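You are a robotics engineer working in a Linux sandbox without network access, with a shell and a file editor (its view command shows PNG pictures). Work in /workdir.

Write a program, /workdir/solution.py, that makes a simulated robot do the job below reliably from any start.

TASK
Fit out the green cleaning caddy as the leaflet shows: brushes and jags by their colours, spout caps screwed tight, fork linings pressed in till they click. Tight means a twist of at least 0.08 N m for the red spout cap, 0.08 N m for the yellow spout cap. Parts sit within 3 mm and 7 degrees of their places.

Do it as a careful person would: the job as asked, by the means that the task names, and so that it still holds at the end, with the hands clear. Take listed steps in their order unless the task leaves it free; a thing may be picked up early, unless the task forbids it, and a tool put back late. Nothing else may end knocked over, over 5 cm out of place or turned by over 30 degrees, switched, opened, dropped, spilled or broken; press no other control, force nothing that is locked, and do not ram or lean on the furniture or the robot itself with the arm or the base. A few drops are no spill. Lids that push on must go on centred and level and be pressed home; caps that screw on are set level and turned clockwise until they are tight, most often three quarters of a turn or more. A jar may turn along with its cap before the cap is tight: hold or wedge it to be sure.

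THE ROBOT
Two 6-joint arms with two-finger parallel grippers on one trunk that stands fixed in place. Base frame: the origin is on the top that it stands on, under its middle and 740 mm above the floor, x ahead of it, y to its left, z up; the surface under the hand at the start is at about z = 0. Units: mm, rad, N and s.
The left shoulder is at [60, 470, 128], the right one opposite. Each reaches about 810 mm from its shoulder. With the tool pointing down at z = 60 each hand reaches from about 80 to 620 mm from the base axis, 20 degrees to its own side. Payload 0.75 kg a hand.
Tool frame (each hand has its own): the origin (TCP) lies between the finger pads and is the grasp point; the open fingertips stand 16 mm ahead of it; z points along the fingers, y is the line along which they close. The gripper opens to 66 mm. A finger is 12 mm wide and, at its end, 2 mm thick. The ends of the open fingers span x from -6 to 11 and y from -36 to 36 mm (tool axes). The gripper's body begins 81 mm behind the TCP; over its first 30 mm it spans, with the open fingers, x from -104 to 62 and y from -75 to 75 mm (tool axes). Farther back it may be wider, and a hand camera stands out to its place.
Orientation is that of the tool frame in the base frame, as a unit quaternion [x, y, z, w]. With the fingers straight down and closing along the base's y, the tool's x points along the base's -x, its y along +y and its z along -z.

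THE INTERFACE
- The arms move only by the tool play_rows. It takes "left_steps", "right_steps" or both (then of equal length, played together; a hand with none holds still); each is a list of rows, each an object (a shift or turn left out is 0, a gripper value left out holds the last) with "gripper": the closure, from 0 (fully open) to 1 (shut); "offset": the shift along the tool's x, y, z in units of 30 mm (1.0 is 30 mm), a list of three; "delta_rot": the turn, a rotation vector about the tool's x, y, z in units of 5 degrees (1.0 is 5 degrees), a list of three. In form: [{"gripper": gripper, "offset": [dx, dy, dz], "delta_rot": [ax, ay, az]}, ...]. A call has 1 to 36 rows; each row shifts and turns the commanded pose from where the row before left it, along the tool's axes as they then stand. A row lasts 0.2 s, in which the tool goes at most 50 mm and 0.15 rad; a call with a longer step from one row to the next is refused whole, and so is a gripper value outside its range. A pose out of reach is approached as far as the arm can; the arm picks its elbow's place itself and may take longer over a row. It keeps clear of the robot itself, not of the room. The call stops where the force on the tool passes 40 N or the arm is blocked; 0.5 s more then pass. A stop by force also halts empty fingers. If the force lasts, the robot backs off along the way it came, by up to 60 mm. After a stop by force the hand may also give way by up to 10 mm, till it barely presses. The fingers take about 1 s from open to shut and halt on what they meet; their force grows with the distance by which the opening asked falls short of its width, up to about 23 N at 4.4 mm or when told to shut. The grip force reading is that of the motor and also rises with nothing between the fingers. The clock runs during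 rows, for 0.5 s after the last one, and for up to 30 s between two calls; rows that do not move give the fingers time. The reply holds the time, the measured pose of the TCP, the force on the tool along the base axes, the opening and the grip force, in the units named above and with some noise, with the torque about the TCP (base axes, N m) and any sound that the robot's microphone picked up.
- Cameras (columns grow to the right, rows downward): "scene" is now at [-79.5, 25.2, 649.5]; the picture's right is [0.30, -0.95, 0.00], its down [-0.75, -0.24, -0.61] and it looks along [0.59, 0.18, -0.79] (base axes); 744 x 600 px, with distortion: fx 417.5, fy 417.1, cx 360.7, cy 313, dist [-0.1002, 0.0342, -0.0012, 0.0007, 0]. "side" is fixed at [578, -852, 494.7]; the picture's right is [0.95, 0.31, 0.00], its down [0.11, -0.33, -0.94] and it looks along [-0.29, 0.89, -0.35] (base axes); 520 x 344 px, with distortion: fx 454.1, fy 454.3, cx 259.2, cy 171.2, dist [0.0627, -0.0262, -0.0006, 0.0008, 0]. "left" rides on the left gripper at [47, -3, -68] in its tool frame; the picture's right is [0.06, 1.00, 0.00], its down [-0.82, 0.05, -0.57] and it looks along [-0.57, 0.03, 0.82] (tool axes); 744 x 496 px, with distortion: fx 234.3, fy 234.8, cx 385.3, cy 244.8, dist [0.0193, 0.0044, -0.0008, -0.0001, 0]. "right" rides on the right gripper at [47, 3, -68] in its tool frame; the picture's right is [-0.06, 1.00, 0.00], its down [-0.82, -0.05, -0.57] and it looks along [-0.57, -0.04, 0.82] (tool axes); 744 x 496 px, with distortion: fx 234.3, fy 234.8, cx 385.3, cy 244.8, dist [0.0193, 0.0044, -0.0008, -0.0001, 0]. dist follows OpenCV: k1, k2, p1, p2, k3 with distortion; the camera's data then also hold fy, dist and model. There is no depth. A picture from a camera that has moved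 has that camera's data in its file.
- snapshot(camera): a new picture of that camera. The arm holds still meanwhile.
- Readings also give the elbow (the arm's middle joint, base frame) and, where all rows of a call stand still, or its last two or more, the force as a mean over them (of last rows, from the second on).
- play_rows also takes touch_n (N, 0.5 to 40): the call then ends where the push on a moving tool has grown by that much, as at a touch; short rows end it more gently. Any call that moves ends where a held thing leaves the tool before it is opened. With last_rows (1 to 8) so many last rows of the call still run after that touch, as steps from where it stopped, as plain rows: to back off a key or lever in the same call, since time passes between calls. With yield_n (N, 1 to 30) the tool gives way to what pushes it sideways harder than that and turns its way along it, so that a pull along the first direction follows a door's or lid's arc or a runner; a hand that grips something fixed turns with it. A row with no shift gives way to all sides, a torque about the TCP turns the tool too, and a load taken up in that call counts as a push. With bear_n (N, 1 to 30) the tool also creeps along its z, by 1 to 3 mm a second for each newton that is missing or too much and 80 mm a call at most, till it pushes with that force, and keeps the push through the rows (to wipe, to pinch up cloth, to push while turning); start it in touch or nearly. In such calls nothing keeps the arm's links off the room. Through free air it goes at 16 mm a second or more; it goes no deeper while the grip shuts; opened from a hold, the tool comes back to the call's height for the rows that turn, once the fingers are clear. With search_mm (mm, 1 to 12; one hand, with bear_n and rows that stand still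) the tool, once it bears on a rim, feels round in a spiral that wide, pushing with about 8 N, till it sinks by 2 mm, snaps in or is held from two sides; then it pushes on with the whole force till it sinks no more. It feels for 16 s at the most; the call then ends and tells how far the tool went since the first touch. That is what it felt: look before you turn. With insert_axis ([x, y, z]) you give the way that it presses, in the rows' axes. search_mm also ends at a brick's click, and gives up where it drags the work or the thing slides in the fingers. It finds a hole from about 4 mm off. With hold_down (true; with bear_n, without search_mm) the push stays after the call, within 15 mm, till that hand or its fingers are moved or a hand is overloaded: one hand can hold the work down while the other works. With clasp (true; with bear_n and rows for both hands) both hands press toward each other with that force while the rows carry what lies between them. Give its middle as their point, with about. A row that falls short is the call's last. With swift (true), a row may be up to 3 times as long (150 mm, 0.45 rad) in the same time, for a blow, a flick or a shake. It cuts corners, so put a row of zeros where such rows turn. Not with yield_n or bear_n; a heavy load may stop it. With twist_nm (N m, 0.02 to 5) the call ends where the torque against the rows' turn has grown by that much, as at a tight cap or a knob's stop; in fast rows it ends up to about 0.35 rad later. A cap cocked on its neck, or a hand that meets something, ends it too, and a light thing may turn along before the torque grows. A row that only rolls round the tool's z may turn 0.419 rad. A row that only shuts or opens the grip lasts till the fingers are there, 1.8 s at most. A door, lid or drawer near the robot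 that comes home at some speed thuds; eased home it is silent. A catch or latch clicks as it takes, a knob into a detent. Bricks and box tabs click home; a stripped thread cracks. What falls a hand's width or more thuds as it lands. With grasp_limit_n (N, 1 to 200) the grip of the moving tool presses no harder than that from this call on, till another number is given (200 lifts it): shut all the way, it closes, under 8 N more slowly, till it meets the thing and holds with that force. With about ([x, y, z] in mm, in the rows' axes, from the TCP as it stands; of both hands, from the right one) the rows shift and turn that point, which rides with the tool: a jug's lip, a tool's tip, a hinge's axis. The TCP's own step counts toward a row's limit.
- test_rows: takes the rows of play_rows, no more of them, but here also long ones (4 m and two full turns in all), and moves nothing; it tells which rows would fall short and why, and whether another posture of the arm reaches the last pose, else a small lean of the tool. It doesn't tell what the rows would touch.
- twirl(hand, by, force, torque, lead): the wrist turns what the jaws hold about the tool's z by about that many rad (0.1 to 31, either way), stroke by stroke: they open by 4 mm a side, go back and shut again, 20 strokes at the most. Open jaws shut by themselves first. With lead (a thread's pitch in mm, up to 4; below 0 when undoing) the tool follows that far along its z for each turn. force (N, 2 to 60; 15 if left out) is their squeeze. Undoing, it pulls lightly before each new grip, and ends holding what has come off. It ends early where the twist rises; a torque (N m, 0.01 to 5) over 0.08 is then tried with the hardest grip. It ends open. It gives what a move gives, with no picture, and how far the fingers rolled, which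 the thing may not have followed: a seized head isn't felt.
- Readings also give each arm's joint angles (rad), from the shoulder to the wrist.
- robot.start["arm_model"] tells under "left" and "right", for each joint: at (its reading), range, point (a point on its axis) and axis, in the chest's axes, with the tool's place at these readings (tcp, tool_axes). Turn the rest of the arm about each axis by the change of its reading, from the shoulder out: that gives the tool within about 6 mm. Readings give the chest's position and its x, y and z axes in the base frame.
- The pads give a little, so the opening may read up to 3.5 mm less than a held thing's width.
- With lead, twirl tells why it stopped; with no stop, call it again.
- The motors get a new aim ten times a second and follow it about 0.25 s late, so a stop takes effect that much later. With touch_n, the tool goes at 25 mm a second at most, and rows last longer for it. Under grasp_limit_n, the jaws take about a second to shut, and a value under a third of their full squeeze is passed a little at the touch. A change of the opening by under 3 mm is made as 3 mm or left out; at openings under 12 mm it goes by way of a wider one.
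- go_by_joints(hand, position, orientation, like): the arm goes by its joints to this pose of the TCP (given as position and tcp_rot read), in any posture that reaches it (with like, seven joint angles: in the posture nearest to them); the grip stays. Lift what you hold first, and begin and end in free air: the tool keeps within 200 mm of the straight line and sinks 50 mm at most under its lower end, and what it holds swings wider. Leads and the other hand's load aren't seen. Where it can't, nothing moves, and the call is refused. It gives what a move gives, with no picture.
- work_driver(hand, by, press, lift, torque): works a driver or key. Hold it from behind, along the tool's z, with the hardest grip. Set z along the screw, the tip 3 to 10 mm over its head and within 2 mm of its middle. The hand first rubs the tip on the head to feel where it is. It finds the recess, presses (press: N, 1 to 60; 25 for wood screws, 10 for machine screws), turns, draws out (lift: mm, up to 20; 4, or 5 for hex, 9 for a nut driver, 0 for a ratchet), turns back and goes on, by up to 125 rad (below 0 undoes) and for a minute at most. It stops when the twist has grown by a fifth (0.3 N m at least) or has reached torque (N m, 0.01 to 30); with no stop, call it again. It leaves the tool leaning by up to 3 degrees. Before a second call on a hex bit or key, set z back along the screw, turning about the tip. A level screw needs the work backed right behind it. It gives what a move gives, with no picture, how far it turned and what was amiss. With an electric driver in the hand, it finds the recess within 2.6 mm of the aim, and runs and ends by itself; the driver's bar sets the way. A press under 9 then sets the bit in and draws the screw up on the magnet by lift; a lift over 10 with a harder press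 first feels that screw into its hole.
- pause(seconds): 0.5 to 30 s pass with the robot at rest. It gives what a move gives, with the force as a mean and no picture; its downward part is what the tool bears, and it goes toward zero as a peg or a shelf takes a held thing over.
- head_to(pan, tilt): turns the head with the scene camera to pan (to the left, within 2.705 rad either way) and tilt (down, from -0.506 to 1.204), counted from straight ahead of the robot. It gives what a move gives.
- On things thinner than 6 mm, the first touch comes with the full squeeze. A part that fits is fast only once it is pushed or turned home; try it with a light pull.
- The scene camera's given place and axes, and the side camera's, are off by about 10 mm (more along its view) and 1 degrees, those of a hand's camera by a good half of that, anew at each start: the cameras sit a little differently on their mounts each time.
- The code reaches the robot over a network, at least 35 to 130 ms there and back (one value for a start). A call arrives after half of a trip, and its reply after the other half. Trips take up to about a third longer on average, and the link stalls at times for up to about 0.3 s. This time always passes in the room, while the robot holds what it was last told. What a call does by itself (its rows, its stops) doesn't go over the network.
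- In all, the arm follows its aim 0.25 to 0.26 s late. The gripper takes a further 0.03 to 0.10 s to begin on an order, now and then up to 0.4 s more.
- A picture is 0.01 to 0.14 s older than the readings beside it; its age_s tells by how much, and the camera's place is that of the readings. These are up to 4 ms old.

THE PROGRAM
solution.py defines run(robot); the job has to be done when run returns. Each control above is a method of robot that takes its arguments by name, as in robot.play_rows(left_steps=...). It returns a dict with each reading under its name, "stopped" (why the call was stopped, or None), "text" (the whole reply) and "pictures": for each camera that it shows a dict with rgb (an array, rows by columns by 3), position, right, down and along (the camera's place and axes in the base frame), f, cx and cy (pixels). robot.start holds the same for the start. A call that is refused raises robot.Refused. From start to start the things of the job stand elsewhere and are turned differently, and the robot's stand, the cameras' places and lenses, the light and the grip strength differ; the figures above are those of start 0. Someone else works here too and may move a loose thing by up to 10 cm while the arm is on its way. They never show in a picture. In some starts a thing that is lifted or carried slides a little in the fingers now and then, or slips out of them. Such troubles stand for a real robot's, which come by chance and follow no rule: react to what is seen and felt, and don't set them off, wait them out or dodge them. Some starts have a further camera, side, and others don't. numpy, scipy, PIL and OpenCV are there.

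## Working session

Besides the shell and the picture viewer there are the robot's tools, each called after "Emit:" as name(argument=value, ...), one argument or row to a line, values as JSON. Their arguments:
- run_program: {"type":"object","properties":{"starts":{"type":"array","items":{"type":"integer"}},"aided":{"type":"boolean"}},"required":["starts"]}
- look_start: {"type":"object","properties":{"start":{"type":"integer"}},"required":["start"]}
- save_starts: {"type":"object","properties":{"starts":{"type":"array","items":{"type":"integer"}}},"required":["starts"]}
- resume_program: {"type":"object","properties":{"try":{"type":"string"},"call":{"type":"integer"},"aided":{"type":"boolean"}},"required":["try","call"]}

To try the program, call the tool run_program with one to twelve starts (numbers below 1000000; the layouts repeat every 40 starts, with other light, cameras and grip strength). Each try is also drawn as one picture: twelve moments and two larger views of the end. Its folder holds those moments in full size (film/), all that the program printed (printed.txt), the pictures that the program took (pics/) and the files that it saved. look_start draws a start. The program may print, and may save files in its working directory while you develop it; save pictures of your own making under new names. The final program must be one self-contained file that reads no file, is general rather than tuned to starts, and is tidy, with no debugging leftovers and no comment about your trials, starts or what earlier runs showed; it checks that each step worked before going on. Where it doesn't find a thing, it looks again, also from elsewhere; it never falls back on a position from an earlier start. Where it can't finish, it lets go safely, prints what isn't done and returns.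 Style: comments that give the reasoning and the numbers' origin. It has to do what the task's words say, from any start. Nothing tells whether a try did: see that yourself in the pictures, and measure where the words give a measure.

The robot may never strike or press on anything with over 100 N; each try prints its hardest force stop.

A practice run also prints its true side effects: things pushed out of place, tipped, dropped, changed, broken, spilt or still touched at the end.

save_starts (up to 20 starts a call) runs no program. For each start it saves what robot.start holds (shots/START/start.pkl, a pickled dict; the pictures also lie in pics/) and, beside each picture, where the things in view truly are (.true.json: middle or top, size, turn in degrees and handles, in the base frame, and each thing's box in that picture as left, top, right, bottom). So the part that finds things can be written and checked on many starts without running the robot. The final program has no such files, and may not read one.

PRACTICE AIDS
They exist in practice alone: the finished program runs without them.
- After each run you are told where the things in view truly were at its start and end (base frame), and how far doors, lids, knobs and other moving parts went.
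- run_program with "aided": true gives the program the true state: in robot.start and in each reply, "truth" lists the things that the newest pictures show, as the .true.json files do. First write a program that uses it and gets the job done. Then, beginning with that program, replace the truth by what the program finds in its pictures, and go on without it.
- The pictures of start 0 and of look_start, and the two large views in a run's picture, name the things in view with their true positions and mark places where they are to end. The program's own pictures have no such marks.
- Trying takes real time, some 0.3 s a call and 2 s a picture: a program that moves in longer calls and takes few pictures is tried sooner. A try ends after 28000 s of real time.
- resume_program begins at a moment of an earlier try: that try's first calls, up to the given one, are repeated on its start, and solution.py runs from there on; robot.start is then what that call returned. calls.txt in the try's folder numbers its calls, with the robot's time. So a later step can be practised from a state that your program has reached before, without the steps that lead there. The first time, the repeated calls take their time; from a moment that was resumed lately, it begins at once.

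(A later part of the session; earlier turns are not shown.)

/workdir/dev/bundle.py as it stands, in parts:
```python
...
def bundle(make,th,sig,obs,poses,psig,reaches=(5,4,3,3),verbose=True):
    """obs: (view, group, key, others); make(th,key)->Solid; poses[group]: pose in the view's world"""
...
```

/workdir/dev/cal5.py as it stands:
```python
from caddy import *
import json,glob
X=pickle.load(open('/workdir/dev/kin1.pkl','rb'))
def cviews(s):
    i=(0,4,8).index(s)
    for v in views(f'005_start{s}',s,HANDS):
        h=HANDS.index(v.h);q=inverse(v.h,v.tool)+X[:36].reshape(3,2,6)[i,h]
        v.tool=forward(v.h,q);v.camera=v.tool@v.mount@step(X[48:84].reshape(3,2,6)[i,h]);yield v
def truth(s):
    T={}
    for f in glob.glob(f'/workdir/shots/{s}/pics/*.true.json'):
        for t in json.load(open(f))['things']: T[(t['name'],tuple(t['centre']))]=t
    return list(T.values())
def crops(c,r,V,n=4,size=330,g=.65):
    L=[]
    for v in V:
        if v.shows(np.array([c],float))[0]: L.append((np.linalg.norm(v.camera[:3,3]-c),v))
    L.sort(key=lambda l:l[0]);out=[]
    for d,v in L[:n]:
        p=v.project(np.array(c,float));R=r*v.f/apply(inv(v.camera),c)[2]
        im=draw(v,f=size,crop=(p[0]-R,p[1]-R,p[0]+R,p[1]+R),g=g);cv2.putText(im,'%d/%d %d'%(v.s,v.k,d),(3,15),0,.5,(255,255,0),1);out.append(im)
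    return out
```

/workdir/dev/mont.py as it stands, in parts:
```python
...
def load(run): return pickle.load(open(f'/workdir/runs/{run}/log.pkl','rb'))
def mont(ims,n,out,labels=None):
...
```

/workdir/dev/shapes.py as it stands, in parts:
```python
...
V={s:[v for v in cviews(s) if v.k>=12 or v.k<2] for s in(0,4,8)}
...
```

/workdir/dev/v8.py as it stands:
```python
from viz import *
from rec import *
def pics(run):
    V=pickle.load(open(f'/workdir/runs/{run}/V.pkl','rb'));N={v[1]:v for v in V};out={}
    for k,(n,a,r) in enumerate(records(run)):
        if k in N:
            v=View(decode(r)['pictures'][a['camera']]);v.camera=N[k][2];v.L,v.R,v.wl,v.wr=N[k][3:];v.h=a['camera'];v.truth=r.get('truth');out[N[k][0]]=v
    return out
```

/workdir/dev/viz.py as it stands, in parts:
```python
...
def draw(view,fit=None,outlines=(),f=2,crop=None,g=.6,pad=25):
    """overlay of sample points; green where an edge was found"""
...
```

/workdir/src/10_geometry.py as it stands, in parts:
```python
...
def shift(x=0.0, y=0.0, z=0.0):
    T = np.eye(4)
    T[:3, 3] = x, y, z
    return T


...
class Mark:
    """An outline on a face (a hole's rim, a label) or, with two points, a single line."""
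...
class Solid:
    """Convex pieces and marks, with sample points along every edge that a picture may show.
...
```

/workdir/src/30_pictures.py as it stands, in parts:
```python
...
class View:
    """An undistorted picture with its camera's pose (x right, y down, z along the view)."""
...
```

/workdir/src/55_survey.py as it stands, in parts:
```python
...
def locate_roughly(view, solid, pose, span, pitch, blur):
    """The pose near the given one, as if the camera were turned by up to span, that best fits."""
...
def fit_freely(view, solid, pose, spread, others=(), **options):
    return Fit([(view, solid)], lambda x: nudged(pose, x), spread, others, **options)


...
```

View /workdir/pics/a.png

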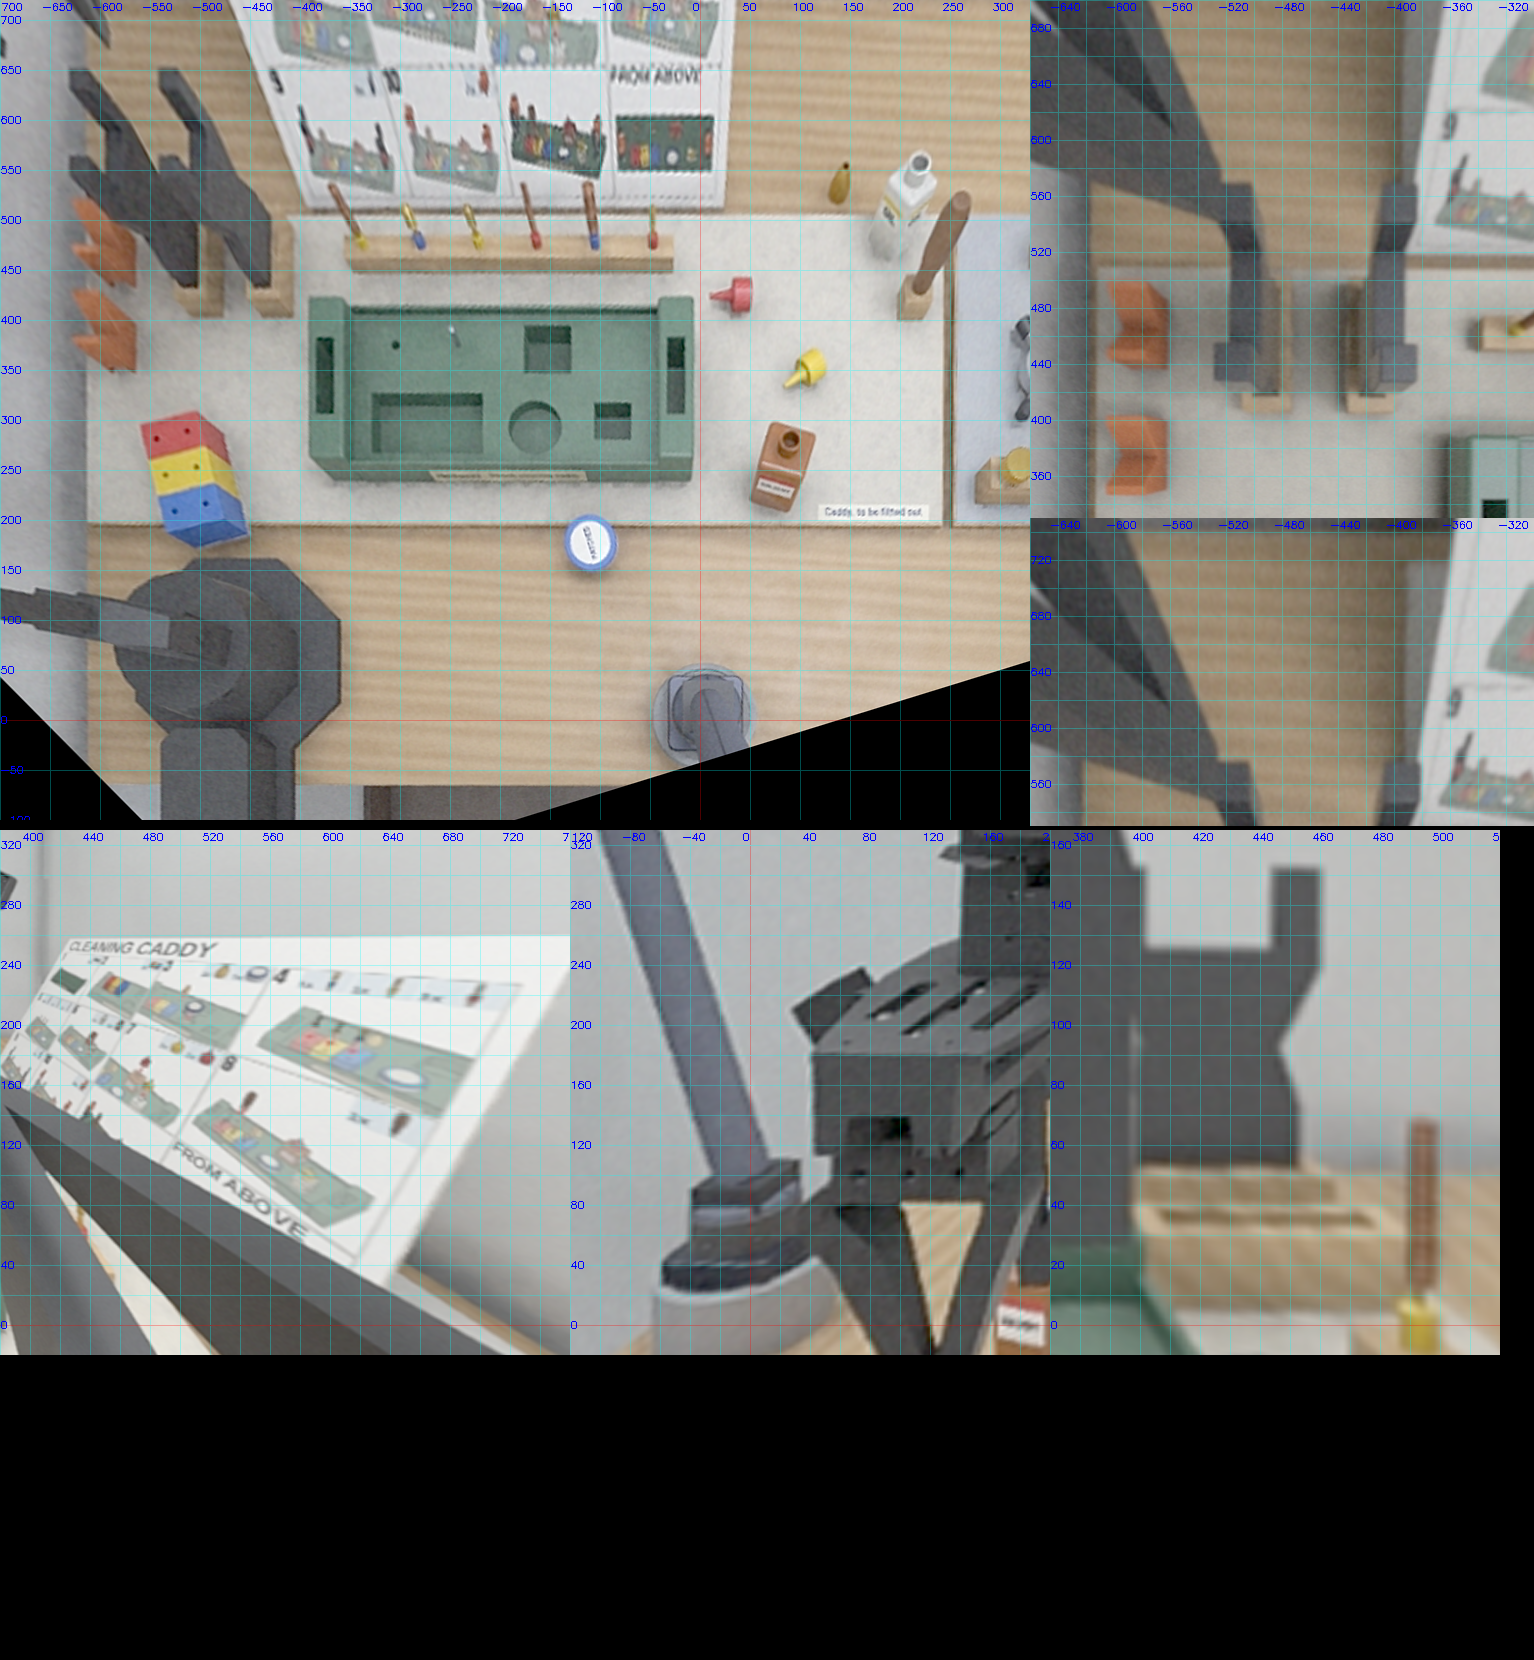

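```bash
cd /workdir/dev; cat > shapes3.py <<'E'
from shapes import *
def fix(t,key=None):
    P=[box((t['mx0'],t['mx1']),(t['my0'],t['my1']),(0,12)),box((t['rx0'],t['rx1']),(t['ry0'],t['ry1']),(12,t['rz'])),box((410-t['hw'],410+t['hw']),(-205-t['hw'],-205+t['hw']),(12,t['hz']))]
    P+=[box((445-t['fx'],445+t['fx']),(y-t['fy'],y+t['fy']),(12,t['fz'])) for y in(425,495)]
    a,b,c,d=(t['lx0'],t['ly0'],t['lz0']),(t['lx0'],t['ly1'],t['lz0']),(t['lx1'],t['ly1'],t['lz1']),(t['lx1'],t['ly0'],t['lz1'])
    return Solid(P,[Mark([a,b,c,d],(-1,0,1))],spacing=5)
th=dict(mx0=195,mx1=508,my0=-242,my1=617,rx0=446,rx1=464,ry0=28,ry1=352,rz=32,hw=11,hz=36,fx=42,fy=15,fz=36,lx0=512,lx1=690,lz0=2,lz1=230,ly0=-20,ly1=400)
obs=[];poses=[]
for s in V:
    sh=shift(0,50*(s==8),0)
    for v in V[s]: obs.append((v,len(poses),0,[(CADDY,sh@shift(311,187,0))]));poses.append(sh)
    d=pickle.load(open(f'/workdir/shots/{s}/start.pkl','rb'))
    for c in('scene','side'):
        v=View(d['pictures'][c]);C=sh@shift(311,187,0);p=locate_roughly(v,CADDY,C,3*DEG,.3*DEG,2);f=fit_freely(v,CADDY,p,[8,8,8,.01,.01,.01],reaches=(4,3,2));v.camera=C@inv(f.pose)@v.camera
        v.s=s;v.k=c;obs.append((v,len(poses),0,[(CADDY,C)]));poses.append(sh)
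t,P,sup=bundle(fix,th,{'*':5,'lx1':30,'lz1':30,'ly0':20,'ly1':20},obs,poses,[.7,.7,.7,.0005,.0005,.001],reaches=(14,10,8,5,4,3))
ix=[i for i,o in enumerate(obs) if o[0].s==0 and o[0].k in('scene','side',37,38,39,12)]
mont([draw(obs[i][0],Fit([(obs[i][0],fix(t))],lambda x:P[i],[1],reaches=(3,)),f=1) for i in ix],2,'a')
E
time python3 shapes3.py
```

```text
rms 0.42 support [0.39 0.7  0.79 0.99]
mx0=196.58(0.04) mx1=503.83(0.03) my0=-239.22(0.04) my1=618.26(0.06) rx0=444.06(0.03) rx1=465.93(0.04) ry0=30.17(0.07) ry1=349.91(0.06) rz=32.08(0.04) hw=12.80(0.02) hz=37.94(0.06) fx=44.62(0.03) fy=15.73(0.02) fz=37.84(0.04) lx0=509.64(0.04) lx1=654.13(0.10) lz0=-5.99(0.09) lz1=236.12(0.07) ly0=-20.52(0.06) ly1=400.50(0.05)
real	0m9.865s
user	0m9.248s
sys	0m0.349s
```

View /workdir/pics/a.png

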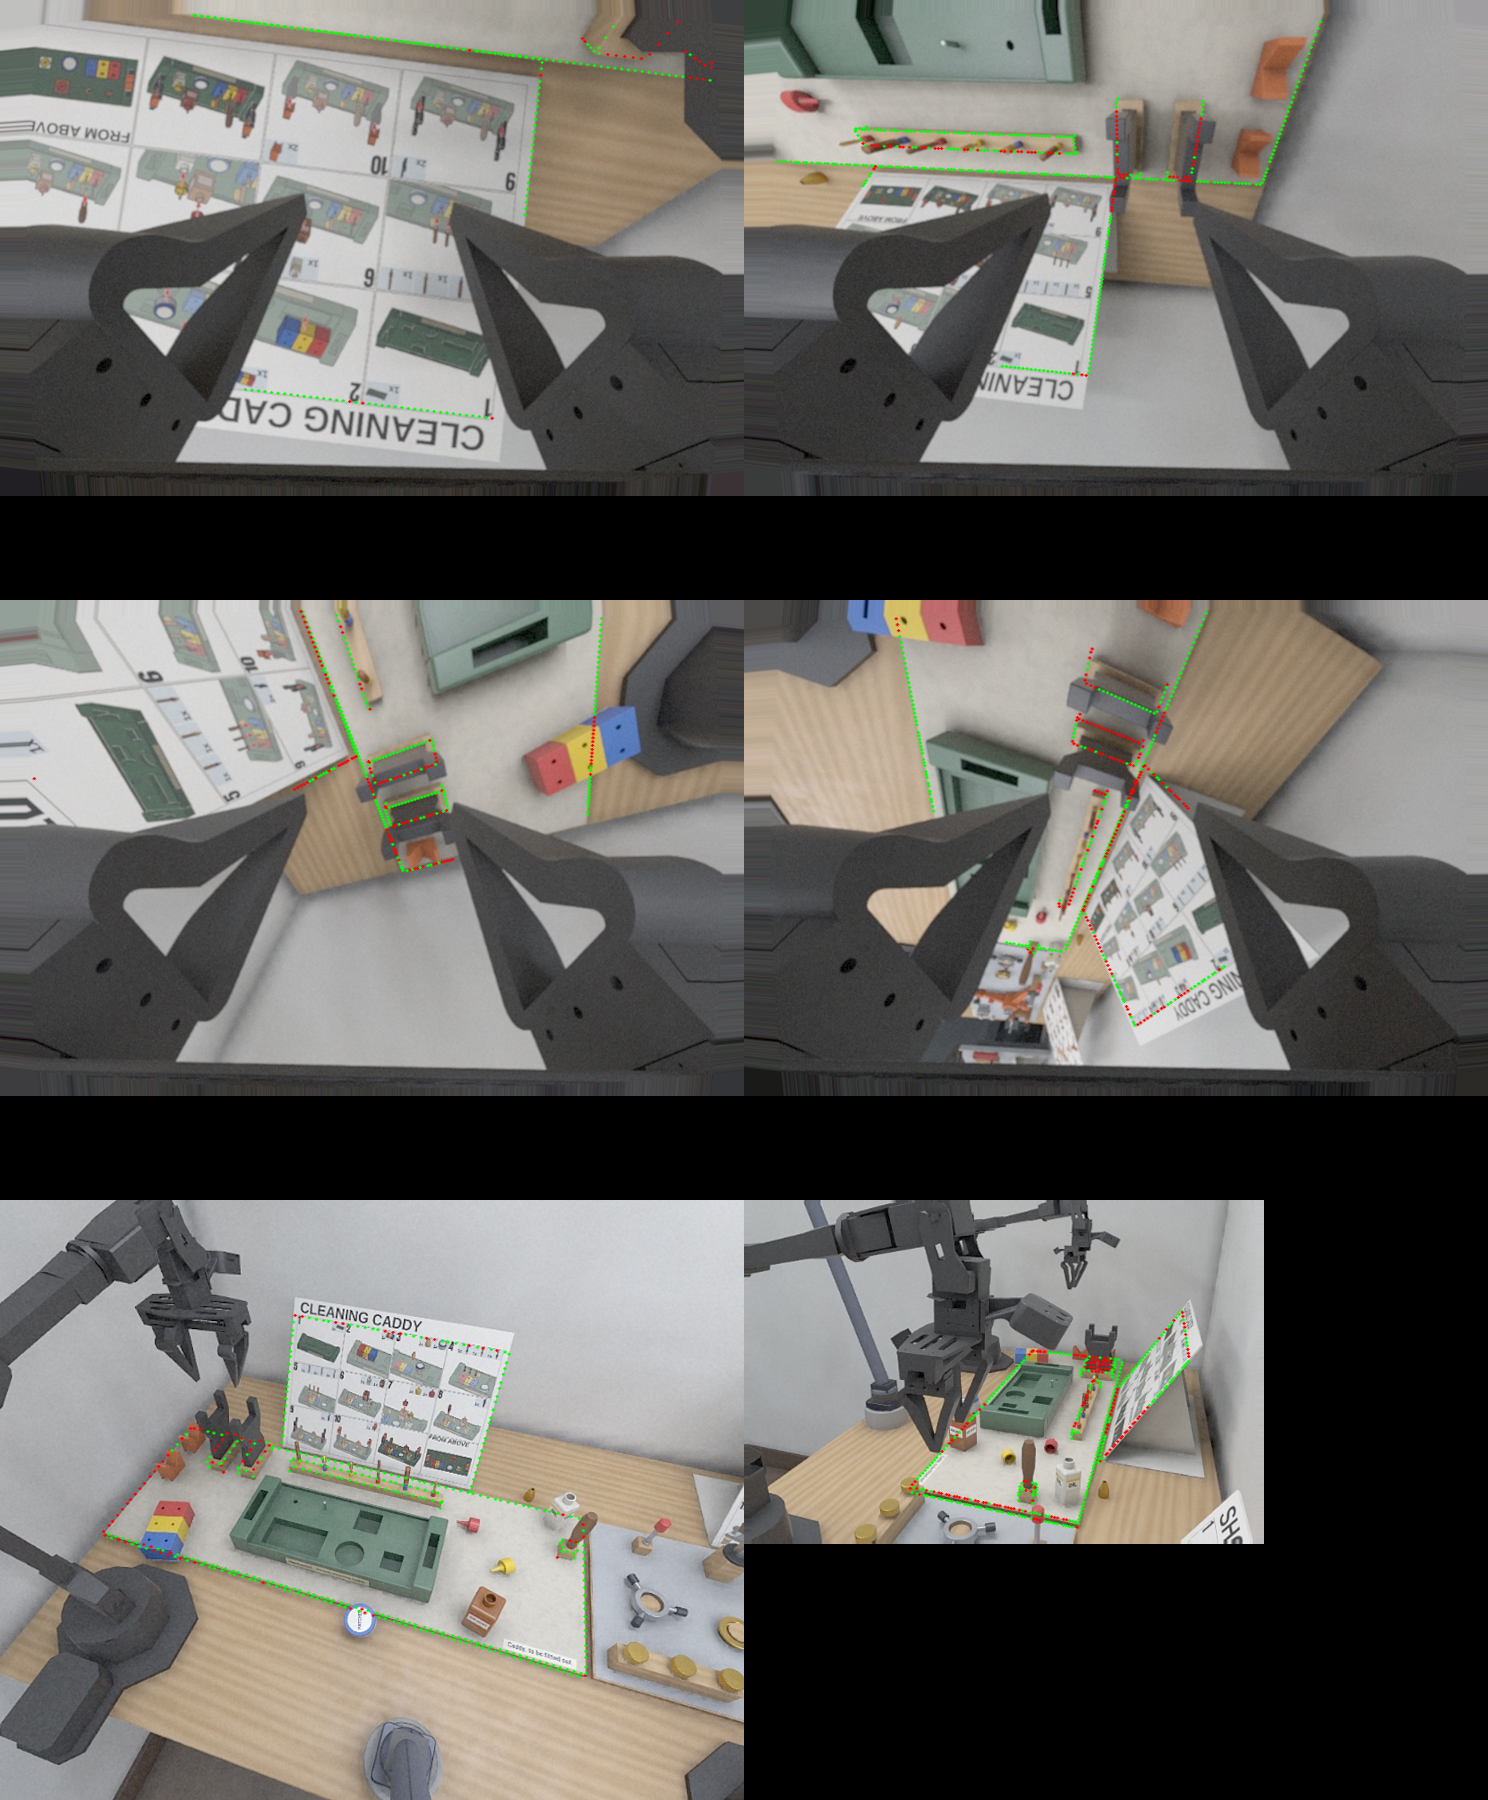

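```bash
cd /workdir && ls -la . src dev runs | head -100 && wc -l src/*.py dev/*.py
```

```text
.:
total 40
drwxr-xr-x  8 agent agent 4096 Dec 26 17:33 .
drwxr-xr-x 22 root  root  4096 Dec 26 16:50 ..
drwxr-xr-x  3 agent agent 4096 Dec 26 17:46 dev
drwxr-xr-x  2 agent agent 4096 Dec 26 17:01 pics
drwxr-xr-x 12 agent agent 4096 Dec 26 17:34 runs
drwxr-xr-x 42 agent agent 4096 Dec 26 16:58 shots
-rw-r--r--  1 agent agent 2709 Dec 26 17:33 solution.py
drwxr-xr-x  2 agent agent 4096 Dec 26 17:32 src
drwxr-xr-x  3 agent agent 4096 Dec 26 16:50 start0

dev:
total 1640
drwxr-xr-x 3 agent agent    4096 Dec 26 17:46 .
drwxr-xr-x 8 agent agent    4096 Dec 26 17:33 ..
drwxr-xr-x 2 agent agent    4096 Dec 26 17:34 __pycache__
-rw-r--r-- 1 agent agent    2383 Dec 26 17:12 bundle.py
-rw-r--r-- 1 agent agent    1120 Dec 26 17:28 cad2.py
-rw-r--r-- 1 agent agent   68434 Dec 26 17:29 caddy.pkl
-rw-r--r-- 1 agent agent    3217 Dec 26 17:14 caddy.py
-rw-r--r-- 1 agent agent     986 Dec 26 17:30 cal5.py
-rw-r--r-- 1 agent agent     283 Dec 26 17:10 core.py
-rw-r--r-- 1 agent agent    1585 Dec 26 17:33 ex.py
-rw-r--r-- 1 agent agent   14148 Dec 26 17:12 fing.pkl
-rw-r--r-- 1 agent agent    2003 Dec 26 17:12 fing2.py
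-rw-r--r-- 1 agent agent    2343 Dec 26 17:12 fing3.py
-rw-r--r-- 1 agent agent    1952 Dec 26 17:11 fingers.py
-rw-r--r-- 1 agent agent 1462786 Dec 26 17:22 fr.pkl
-rw-r--r-- 1 agent agent     691 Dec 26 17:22 fr.py
-rw-r--r-- 1 agent agent     836 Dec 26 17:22 fr2.py
-rw-r--r-- 1 agent agent    1432 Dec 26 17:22 fr3.py
-rw-r--r-- 1 agent agent     460 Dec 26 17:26 fr4.py
-rw-r--r-- 1 agent agent     566 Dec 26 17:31 fr5.py
-rw-r--r-- 1 agent agent     794 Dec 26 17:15 kin0.py
-rw-r--r-- 1 agent agent     919 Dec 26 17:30 kin1.pkl
-rw-r--r-- 1 agent agent    1508 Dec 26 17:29 kin1.py
-rw-r--r-- 1 agent agent     637 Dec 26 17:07 mont.py
-rw-r--r-- 1 agent agent    1097 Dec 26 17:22 plot.py
-rw-r--r-- 1 agent agent    2250 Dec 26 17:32 rec.py
-rw-r--r-- 1 agent agent    5316 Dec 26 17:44 shapes.py
-rw-r--r-- 1 agent agent    2144 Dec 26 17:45 shapes2.py
-rw-r--r-- 1 agent agent    1496 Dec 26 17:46 shapes3.py
-rw-r--r-- 1 agent agent     655 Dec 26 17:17 tab.py
-rw-r--r-- 1 agent agent     372 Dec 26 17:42 v8.py
-rw-r--r-- 1 agent agent    2076 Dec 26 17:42 viz.py
-rw-r--r-- 1 agent agent    3211 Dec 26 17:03 xl.py

runs:
total 48
drwxr-xr-x 12 agent agent 4096 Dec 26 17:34 .
drwxr-xr-x  8 agent agent 4096 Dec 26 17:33 ..
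drwxr-xr-x  3 agent agent 4096 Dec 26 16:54 002_start1
drwxr-xr-x  4 agent agent 4096 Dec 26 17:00 004_start0
drwxr-xr-x  4 agent agent 4096 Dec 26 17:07 005_start0
drwxr-xr-x  4 agent agent 4096 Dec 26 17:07 005_start4
drwxr-xr-x  4 agent agent 4096 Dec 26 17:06 005_start8
drwxr-xr-x  4 agent agent 4096 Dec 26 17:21 006_start0
drwxr-xr-x  4 agent agent 4096 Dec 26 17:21 006_start4
drwxr-xr-x  4 agent agent 4096 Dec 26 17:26 007_start4
drwxr-xr-x  4 agent agent 4096 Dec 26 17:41 008_start14
drwxr-xr-x  4 agent agent 4096 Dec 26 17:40 008_start8

src:
total 56
drwxr-xr-x 2 agent agent  4096 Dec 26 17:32 .
drwxr-xr-x 8 agent agent  4096 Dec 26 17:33 ..
-rw-r--r-- 1 agent agent  8162 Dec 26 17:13 10_geometry.py
-rw-r--r-- 1 agent agent  3791 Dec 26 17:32 20_kinematics.py
-rw-r--r-- 1 agent agent 10199 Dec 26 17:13 30_pictures.py
-rw-r--r-- 1 agent agent  1604 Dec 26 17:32 40_hand.py
-rw-r--r-- 1 agent agent  1273 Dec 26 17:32 45_models.py
-rw-r--r-- 1 agent agent  7739 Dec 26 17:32 50_arms.py
-rw-r--r-- 1 agent agent  4346 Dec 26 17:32 55_survey.py
  225 src/10_geometry.py
   76 src/20_kinematics.py
  179 src/30_pictures.py
   28 src/40_hand.py
   22 src/45_models.py
  156 src/50_arms.py
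   72 src/55_survey.py
   40 dev/bundle.py
   21 dev/cad2.py
   49 dev/caddy.py
   22 dev/cal5.py
    7 dev/core.py
   32 dev/ex.py
   22 dev/fing2.py
   38 dev/fing3.py
   26 dev/fingers.py
   13 dev/fr.py
   18 dev/fr2.py
   26 dev/fr3.py
    7 dev/fr4.py
   10 dev/fr5.py
   18 dev/kin0.py
   25 dev/kin1.py
   12 dev/mont.py
   17 dev/plot.py
   50 dev/rec.py
   80 dev/shapes.py
   34 dev/shapes2.py
   18 dev/shapes3.py
   11 dev/tab.py
    8 dev/v8.py
   34 dev/viz.py
   63 dev/xl.py
 1459 total
```

```bash
cd /workdir && cat src/10_geometry.py src/20_kinematics.py
```

```text
import functools
import itertools

import cv2
import numpy as np
from scipy.spatial import ConvexHull
from scipy.spatial.transform import Rotation

cv2.setNumThreads(1)


# ======================================================================================
# Poses (4 x 4 matrices, mm and rad) and solids made of convex pieces
# ======================================================================================

EX, EY, EZ = np.eye(3)
DEG = np.pi / 180


def unit(v):
    v = np.asarray(v, float)
    return v / np.maximum(np.linalg.norm(v, axis=-1, keepdims=True), 1e-12)


def shift(x=0.0, y=0.0, z=0.0):
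    T = np.eye(4)
    T[:3, 3] = x, y, z
    return T


def turn(rotvec):
    T = np.eye(4)
    T[:3, :3] = cv2.Rodrigues(np.asarray(rotvec, float))[0]
    return T


def rot_x(angle):
    return turn(EX * angle)


def rot_y(angle):
    return turn(EY * angle)


def rot_z(angle):
    return turn(EZ * angle)


def step(v):
    """The pose for six numbers: a shift and a rotation vector."""
    T = turn(v[3:6])
    T[:3, 3] = v[:3]
    return T


def unstep(T):
    return np.r_[T[:3, 3], Rotation.from_matrix(T[:3, :3]).as_rotvec()]


def inv(T):
    U = np.eye(4)
    U[:3, :3] = T[:3, :3].T
    U[:3, 3] = -T[:3, :3].T @ T[:3, 3]
    return U


def apply(T, points):
    return np.asarray(points) @ T[:3, :3].T + T[:3, 3]


def nudged(T, v):
    """T shifted and turned about its own origin, both along the outer frame's axes."""
    U = turn(v[3:6]) @ T
    U[:3, 3] = T[:3, 3] + v[:3]
    return U


def difference(A, B):
    """The six numbers v for which nudged(B, v) is A."""
    return np.r_[A[:3, 3] - B[:3, 3], Rotation.from_matrix(A[:3, :3] @ B[:3, :3].T).as_rotvec()]


def apart(A, B):
    """Distance and angle between two poses."""
    v = difference(A, B)
    return np.linalg.norm(v[:3]), np.linalg.norm(v[3:])


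def angle_between(a, b):
    return np.arccos(np.clip(unit(a) @ unit(b), -1, 1))


def swing(a, b):
    """The smallest rotation vector that turns direction a into direction b."""
    return unit(np.cross(a, b)) * angle_between(a, b)


class Piece:
    """A convex body: its corners, its face planes (n, d with n.x + d <= 0 inside) and colour."""

    def __init__(self, corners, colour=None):
        self.corners = np.asarray(corners, float)
        self.colour = colour
        self.hull = ConvexHull(self.corners)
        _, first = np.unique(np.round(self.hull.equations, 4) + 0.0, axis=0, return_index=True)
        self.planes = self.hull.equations[first]
        self.centre = (self.corners.min(0) + self.corners.max(0)) / 2
        self.radius = np.linalg.norm(self.corners - self.centre, axis=1).max()

    def distance(self, points):
        """Signed distance; near an outer edge it errs on the short, safe side."""
        return (points @ self.planes[:, :3].T + self.planes[:, 3]).max(-1)

    def hides(self, eye, points, margin):
        """Which sight lines from the eye to the points pass through the piece, grown by margin."""
        near = self.planes[:, :3] @ eye + self.planes[:, 3] - margin
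        far = points @ self.planes[:, :3].T + self.planes[:, 3] - margin
        with np.errstate(divide="ignore", invalid="ignore"):
            crossing = near / (near - far)
        enter = np.where(near > 0, np.where(far < 0, crossing, 2.0), 0.0).max(1)
        leave = np.where((near <= 0) & (far > 0), crossing, 1.0).min(1)
        return enter < leave

    def edges(self):
        """Each edge as its two ends and the normals of the two faces that meet in it."""
        normals = self.hull.equations[:, :3]
        for i, neighbours in enumerate(self.hull.neighbors):
            for k, j in enumerate(neighbours):
                if j > i and normals[i] @ normals[j] < 0.9999:
                    a, b = self.corners[np.delete(self.hull.simplices[i], k)]
                    yield a, b, normals[i], normals[j]


def box(xs, ys, zs, colour=None, bevel=0.0):
    corners = np.array(list(itertools.product(xs, ys, zs)), float)
    if bevel:
        inward = np.sign(corners.mean(0) - corners) * bevel
        corners = np.vstack([corners + inward * keep for keep in 1 - np.eye(3)])
    return Piece(corners, colour)


def prism(outline, ys, colour=None):
    """A convex outline in x and z, drawn out along y."""
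    return Piece([(x, y, z) for x, z in outline for y in ys], colour)


def ring(radius, z, at=(0, 0), sides=24):
    angles = np.arange(sides) * 2 * np.pi / sides
    radius = radius * 2 / (1 + np.cos(np.pi / sides))  # as much outside the circle as inside
    return np.c_[at[0] + radius * np.cos(angles), at[1] + radius * np.sin(angles), np.full(sides, z)]


def lathe(profile, colour=None, at=(0, 0), sides=24):
    """A convex profile of (radius, z) turned about the vertical."""
    return Piece(np.vstack([ring(r, z, at, sides) for r, z in profile]), colour)


def rectangle(centre, size, z):
    signs = np.array([(-1, -1), (1, -1), (1, 1), (-1, 1)])
    return np.c_[np.add(centre, signs * np.divide(size, 2)), np.full(4, z)]


class Mark:
    """An outline on a face (a hole's rim, a label) or, with two points, a single line."""

    def __init__(self, points, normal, colour=None):
        self.points, self.normal, self.colour = np.asarray(points, float), unit(normal), colour

    def edges(self):
        count = len(self.points)
        for i in range(count if count > 2 else 1):
            yield self.points[i], self.points[(i + 1) % count], self.normal, self.normal


class Solid:
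    """Convex pieces and marks, with sample points along every edge that a picture may show.

    An edge shows where it is the outline as seen from the camera. If it is sharp it shows
    between two visible faces too, unless `rounded` says that the real edges are eased.
    """

    def __init__(self, pieces, marks=(), spacing=2.0, rounded=False):
        self.pieces, self.marks = list(pieces), list(marks)
        self.corners = np.vstack([piece.corners for piece in self.pieces])
        self.centre = (self.corners.min(0) + self.corners.max(0)) / 2
        self.radius = np.linalg.norm(self.corners - self.centre, axis=1).max()
        rows = []
        for owner in self.pieces + self.marks:
            is_mark = isinstance(owner, Mark)
            for a, b, n1, n2 in owner.edges():
                length = np.linalg.norm(b - a)
                count = max(1, round(length / spacing))
                sharp = is_mark or (n1 @ n2 < 0.6 and not rounded)
                rows += [(*(a + (b - a) * (k + 0.5) / count), *((b - a) / length), *n1, *n2,
                          length / count, sharp, is_mark) for k in range(count)]
        rows = np.array(rows)
        # A seam where one piece lies against another is no edge of the whole.
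        buried = np.zeros(len(rows), bool)
        for face, other in ((6, 9), (9, 6)):
            n, m = rows[:, face:face + 3], rows[:, other:other + 3]
            inward = -unit(m - n * (m * n).sum(1, keepdims=True))
            buried |= self.distance(rows[:, :3] + 0.2 * n + 0.05 * inward) < 0
        rows = rows[~buried | (rows[:, 14] > 0)]
        self.points, self.tangents, self.face1, self.face2 = np.split(rows[:, :12], 4, axis=1)
        self.lengths, self.sharp = rows[:, 12], rows[:, 13] > 0

    def distance(self, points):
        return np.min([piece.distance(points) for piece in self.pieces], axis=0)

    def hides(self, eye, points, margin):
        hidden = np.zeros(len(points), bool)
        rays = unit(points - eye)
        for piece in self.pieces:
            to_centre = piece.centre - eye
            close = to_centre @ to_centre - (rays @ to_centre) ** 2 < (piece.radius + abs(margin)) ** 2
            if close.any():
                hidden[close] |= piece.hides(eye, points[close], margin)
        return hidden

    def seen_from(self, eye):
        """Indices of the edge samples that show from an eye given in the solid's frame."""
        rays = unit(eye - self.points)
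        a, b = (rays * self.face1).sum(1), (rays * self.face2).sum(1)
        shown = np.flatnonzero((a * b < 0) | (self.sharp & (np.minimum(a, b) > 0.12)))
        return shown[~self.hides(eye, self.points[shown], -0.3)]
# ======================================================================================
# The arms' kinematics. Joint angles are those of the right arm; the left one reads its
# waist and its two rolls with the opposite sign. Lengths are those of robot.start["arm_model"].
# ======================================================================================

HANDS = ("left", "right")
SHOULDER = {"left": np.array([60.0, 470.0, 128.0]), "right": np.array([60.0, -470.0, 128.0])}
JOINT_SIGNS = {"left": np.array([-1, 1, 1, -1, 1, -1]), "right": np.ones(6)}
JOINT_RANGE = np.array([(-3.054, 3.054), (-1.815, 1.222), (0.035, 3.107),
                        (-3.054, 3.054), (-1.833, 2.199), (-3.054, 3.054)])
UPPER_ARM, FOREARM, HAND = np.array([59.55, 0.0, 300.0]), 300.0, 199.8
DOWN = rot_y(np.pi)  # the tool's orientation with the fingers straight down


def spins(axis, angles):
    """Rotation matrices about a coordinate axis (1 for y, 2 for z) for an array of angles."""
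    R = np.zeros(np.shape(angles) + (3, 3))
    i, j = (axis + 1) % 3, (axis + 2) % 3
    R[..., axis, axis] = 1
    R[..., i, i] = R[..., j, j] = np.cos(angles)
    R[..., j, i] = np.sin(angles)
    R[..., i, j] = -R[..., j, i]
    return R


def chain(hand, q):
    """Elbow, wrist and the tool's pose for joint angles q (any number of them at once)."""
    q = np.moveaxis(np.asarray(q, float), -1, 0)
    R = spins(2, q[0]) @ spins(1, q[1])
    elbow = SHOULDER[hand] + R @ UPPER_ARM
    R = R @ spins(1, q[2])
    wrist = elbow + FOREARM * R[..., 2]
    tool = np.zeros(q.shape[1:] + (4, 4))
    tool[..., :3, :3] = R @ spins(2, q[3]) @ spins(1, q[4]) @ spins(2, q[5])
    tool[..., :3, 3] = wrist + HAND * tool[..., :3, 2]
    tool[..., 3, 3] = 1
    return elbow, wrist, tool


def forward(hand, q):
    return chain(hand, q)[2]


def inverse(hand, tool):
    """Joint angles for tool poses, elbow up and wrist bent as at the start; NaN out of reach."""
    wrist = tool[..., :3, 3] - HAND * tool[..., :3, 2] - SHOULDER[hand]
    out, up = np.hypot(wrist[..., 0], wrist[..., 1]), wrist[..., 2]
    upper, kink = np.linalg.norm(UPPER_ARM), np.arctan2(UPPER_ARM[0], UPPER_ARM[2])
    with np.errstate(invalid="ignore"):
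        bend = np.arccos((out ** 2 + up ** 2 - upper ** 2 - FOREARM ** 2) / (2 * upper * FOREARM))
    waist = np.arctan2(wrist[..., 1], wrist[..., 0])
    shoulder = np.arctan2(out, up) - np.arctan2(FOREARM * np.sin(bend), upper + FOREARM * np.cos(bend)) - kink
    M = np.swapaxes(spins(2, waist) @ spins(1, shoulder + bend + kink), -1, -2) @ tool[..., :3, :3]
    return np.stack([waist, shoulder, bend + kink, np.arctan2(M[..., 1, 2], M[..., 0, 2]),
                     np.arccos(np.clip(M[..., 2, 2], -1, 1)), np.arctan2(M[..., 2, 1], -M[..., 2, 0])], -1)


def jacobian(hand, q):
    """Shift and turn of the tool per rad of each joint."""
    tools = forward(hand, q + np.vstack([np.zeros(6), np.eye(6) * 1e-5]))
    return np.array([difference(T, tools[0]) for T in tools[1:]]).T / 1e-5


def lead(q, heading):
    """How far the motors' aim must lie ahead for the joints to come to rest at q.

    The shoulder and elbow sag with the lever of the weight beyond them, and every joint stops
    short by its friction when it comes from one side (heading, -1 to 1). The numbers are fitted
    to the readings after free moves; what is left scatters by 2 to 3 mrad.
    """
    elbow, wrist, tool = chain("left", np.r_[0.0, q[1:]])
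    weight = 0.25 * elbow[0] + 0.5 * wrist[0] + 0.25 * tool[0, 3]
    on_shoulder, on_elbow = (weight - SHOULDER["left"][0]) / 1000, (weight - elbow[0]) / 1000
    sag = np.array([0, 35 * on_shoulder, 25 * on_elbow, 0, 0, 0])
    friction = np.array([2.5, 2 + 28 * abs(on_shoulder), 7, 2.7, 3.3, 2.5])
    return (friction * heading - sag) / 1000
```

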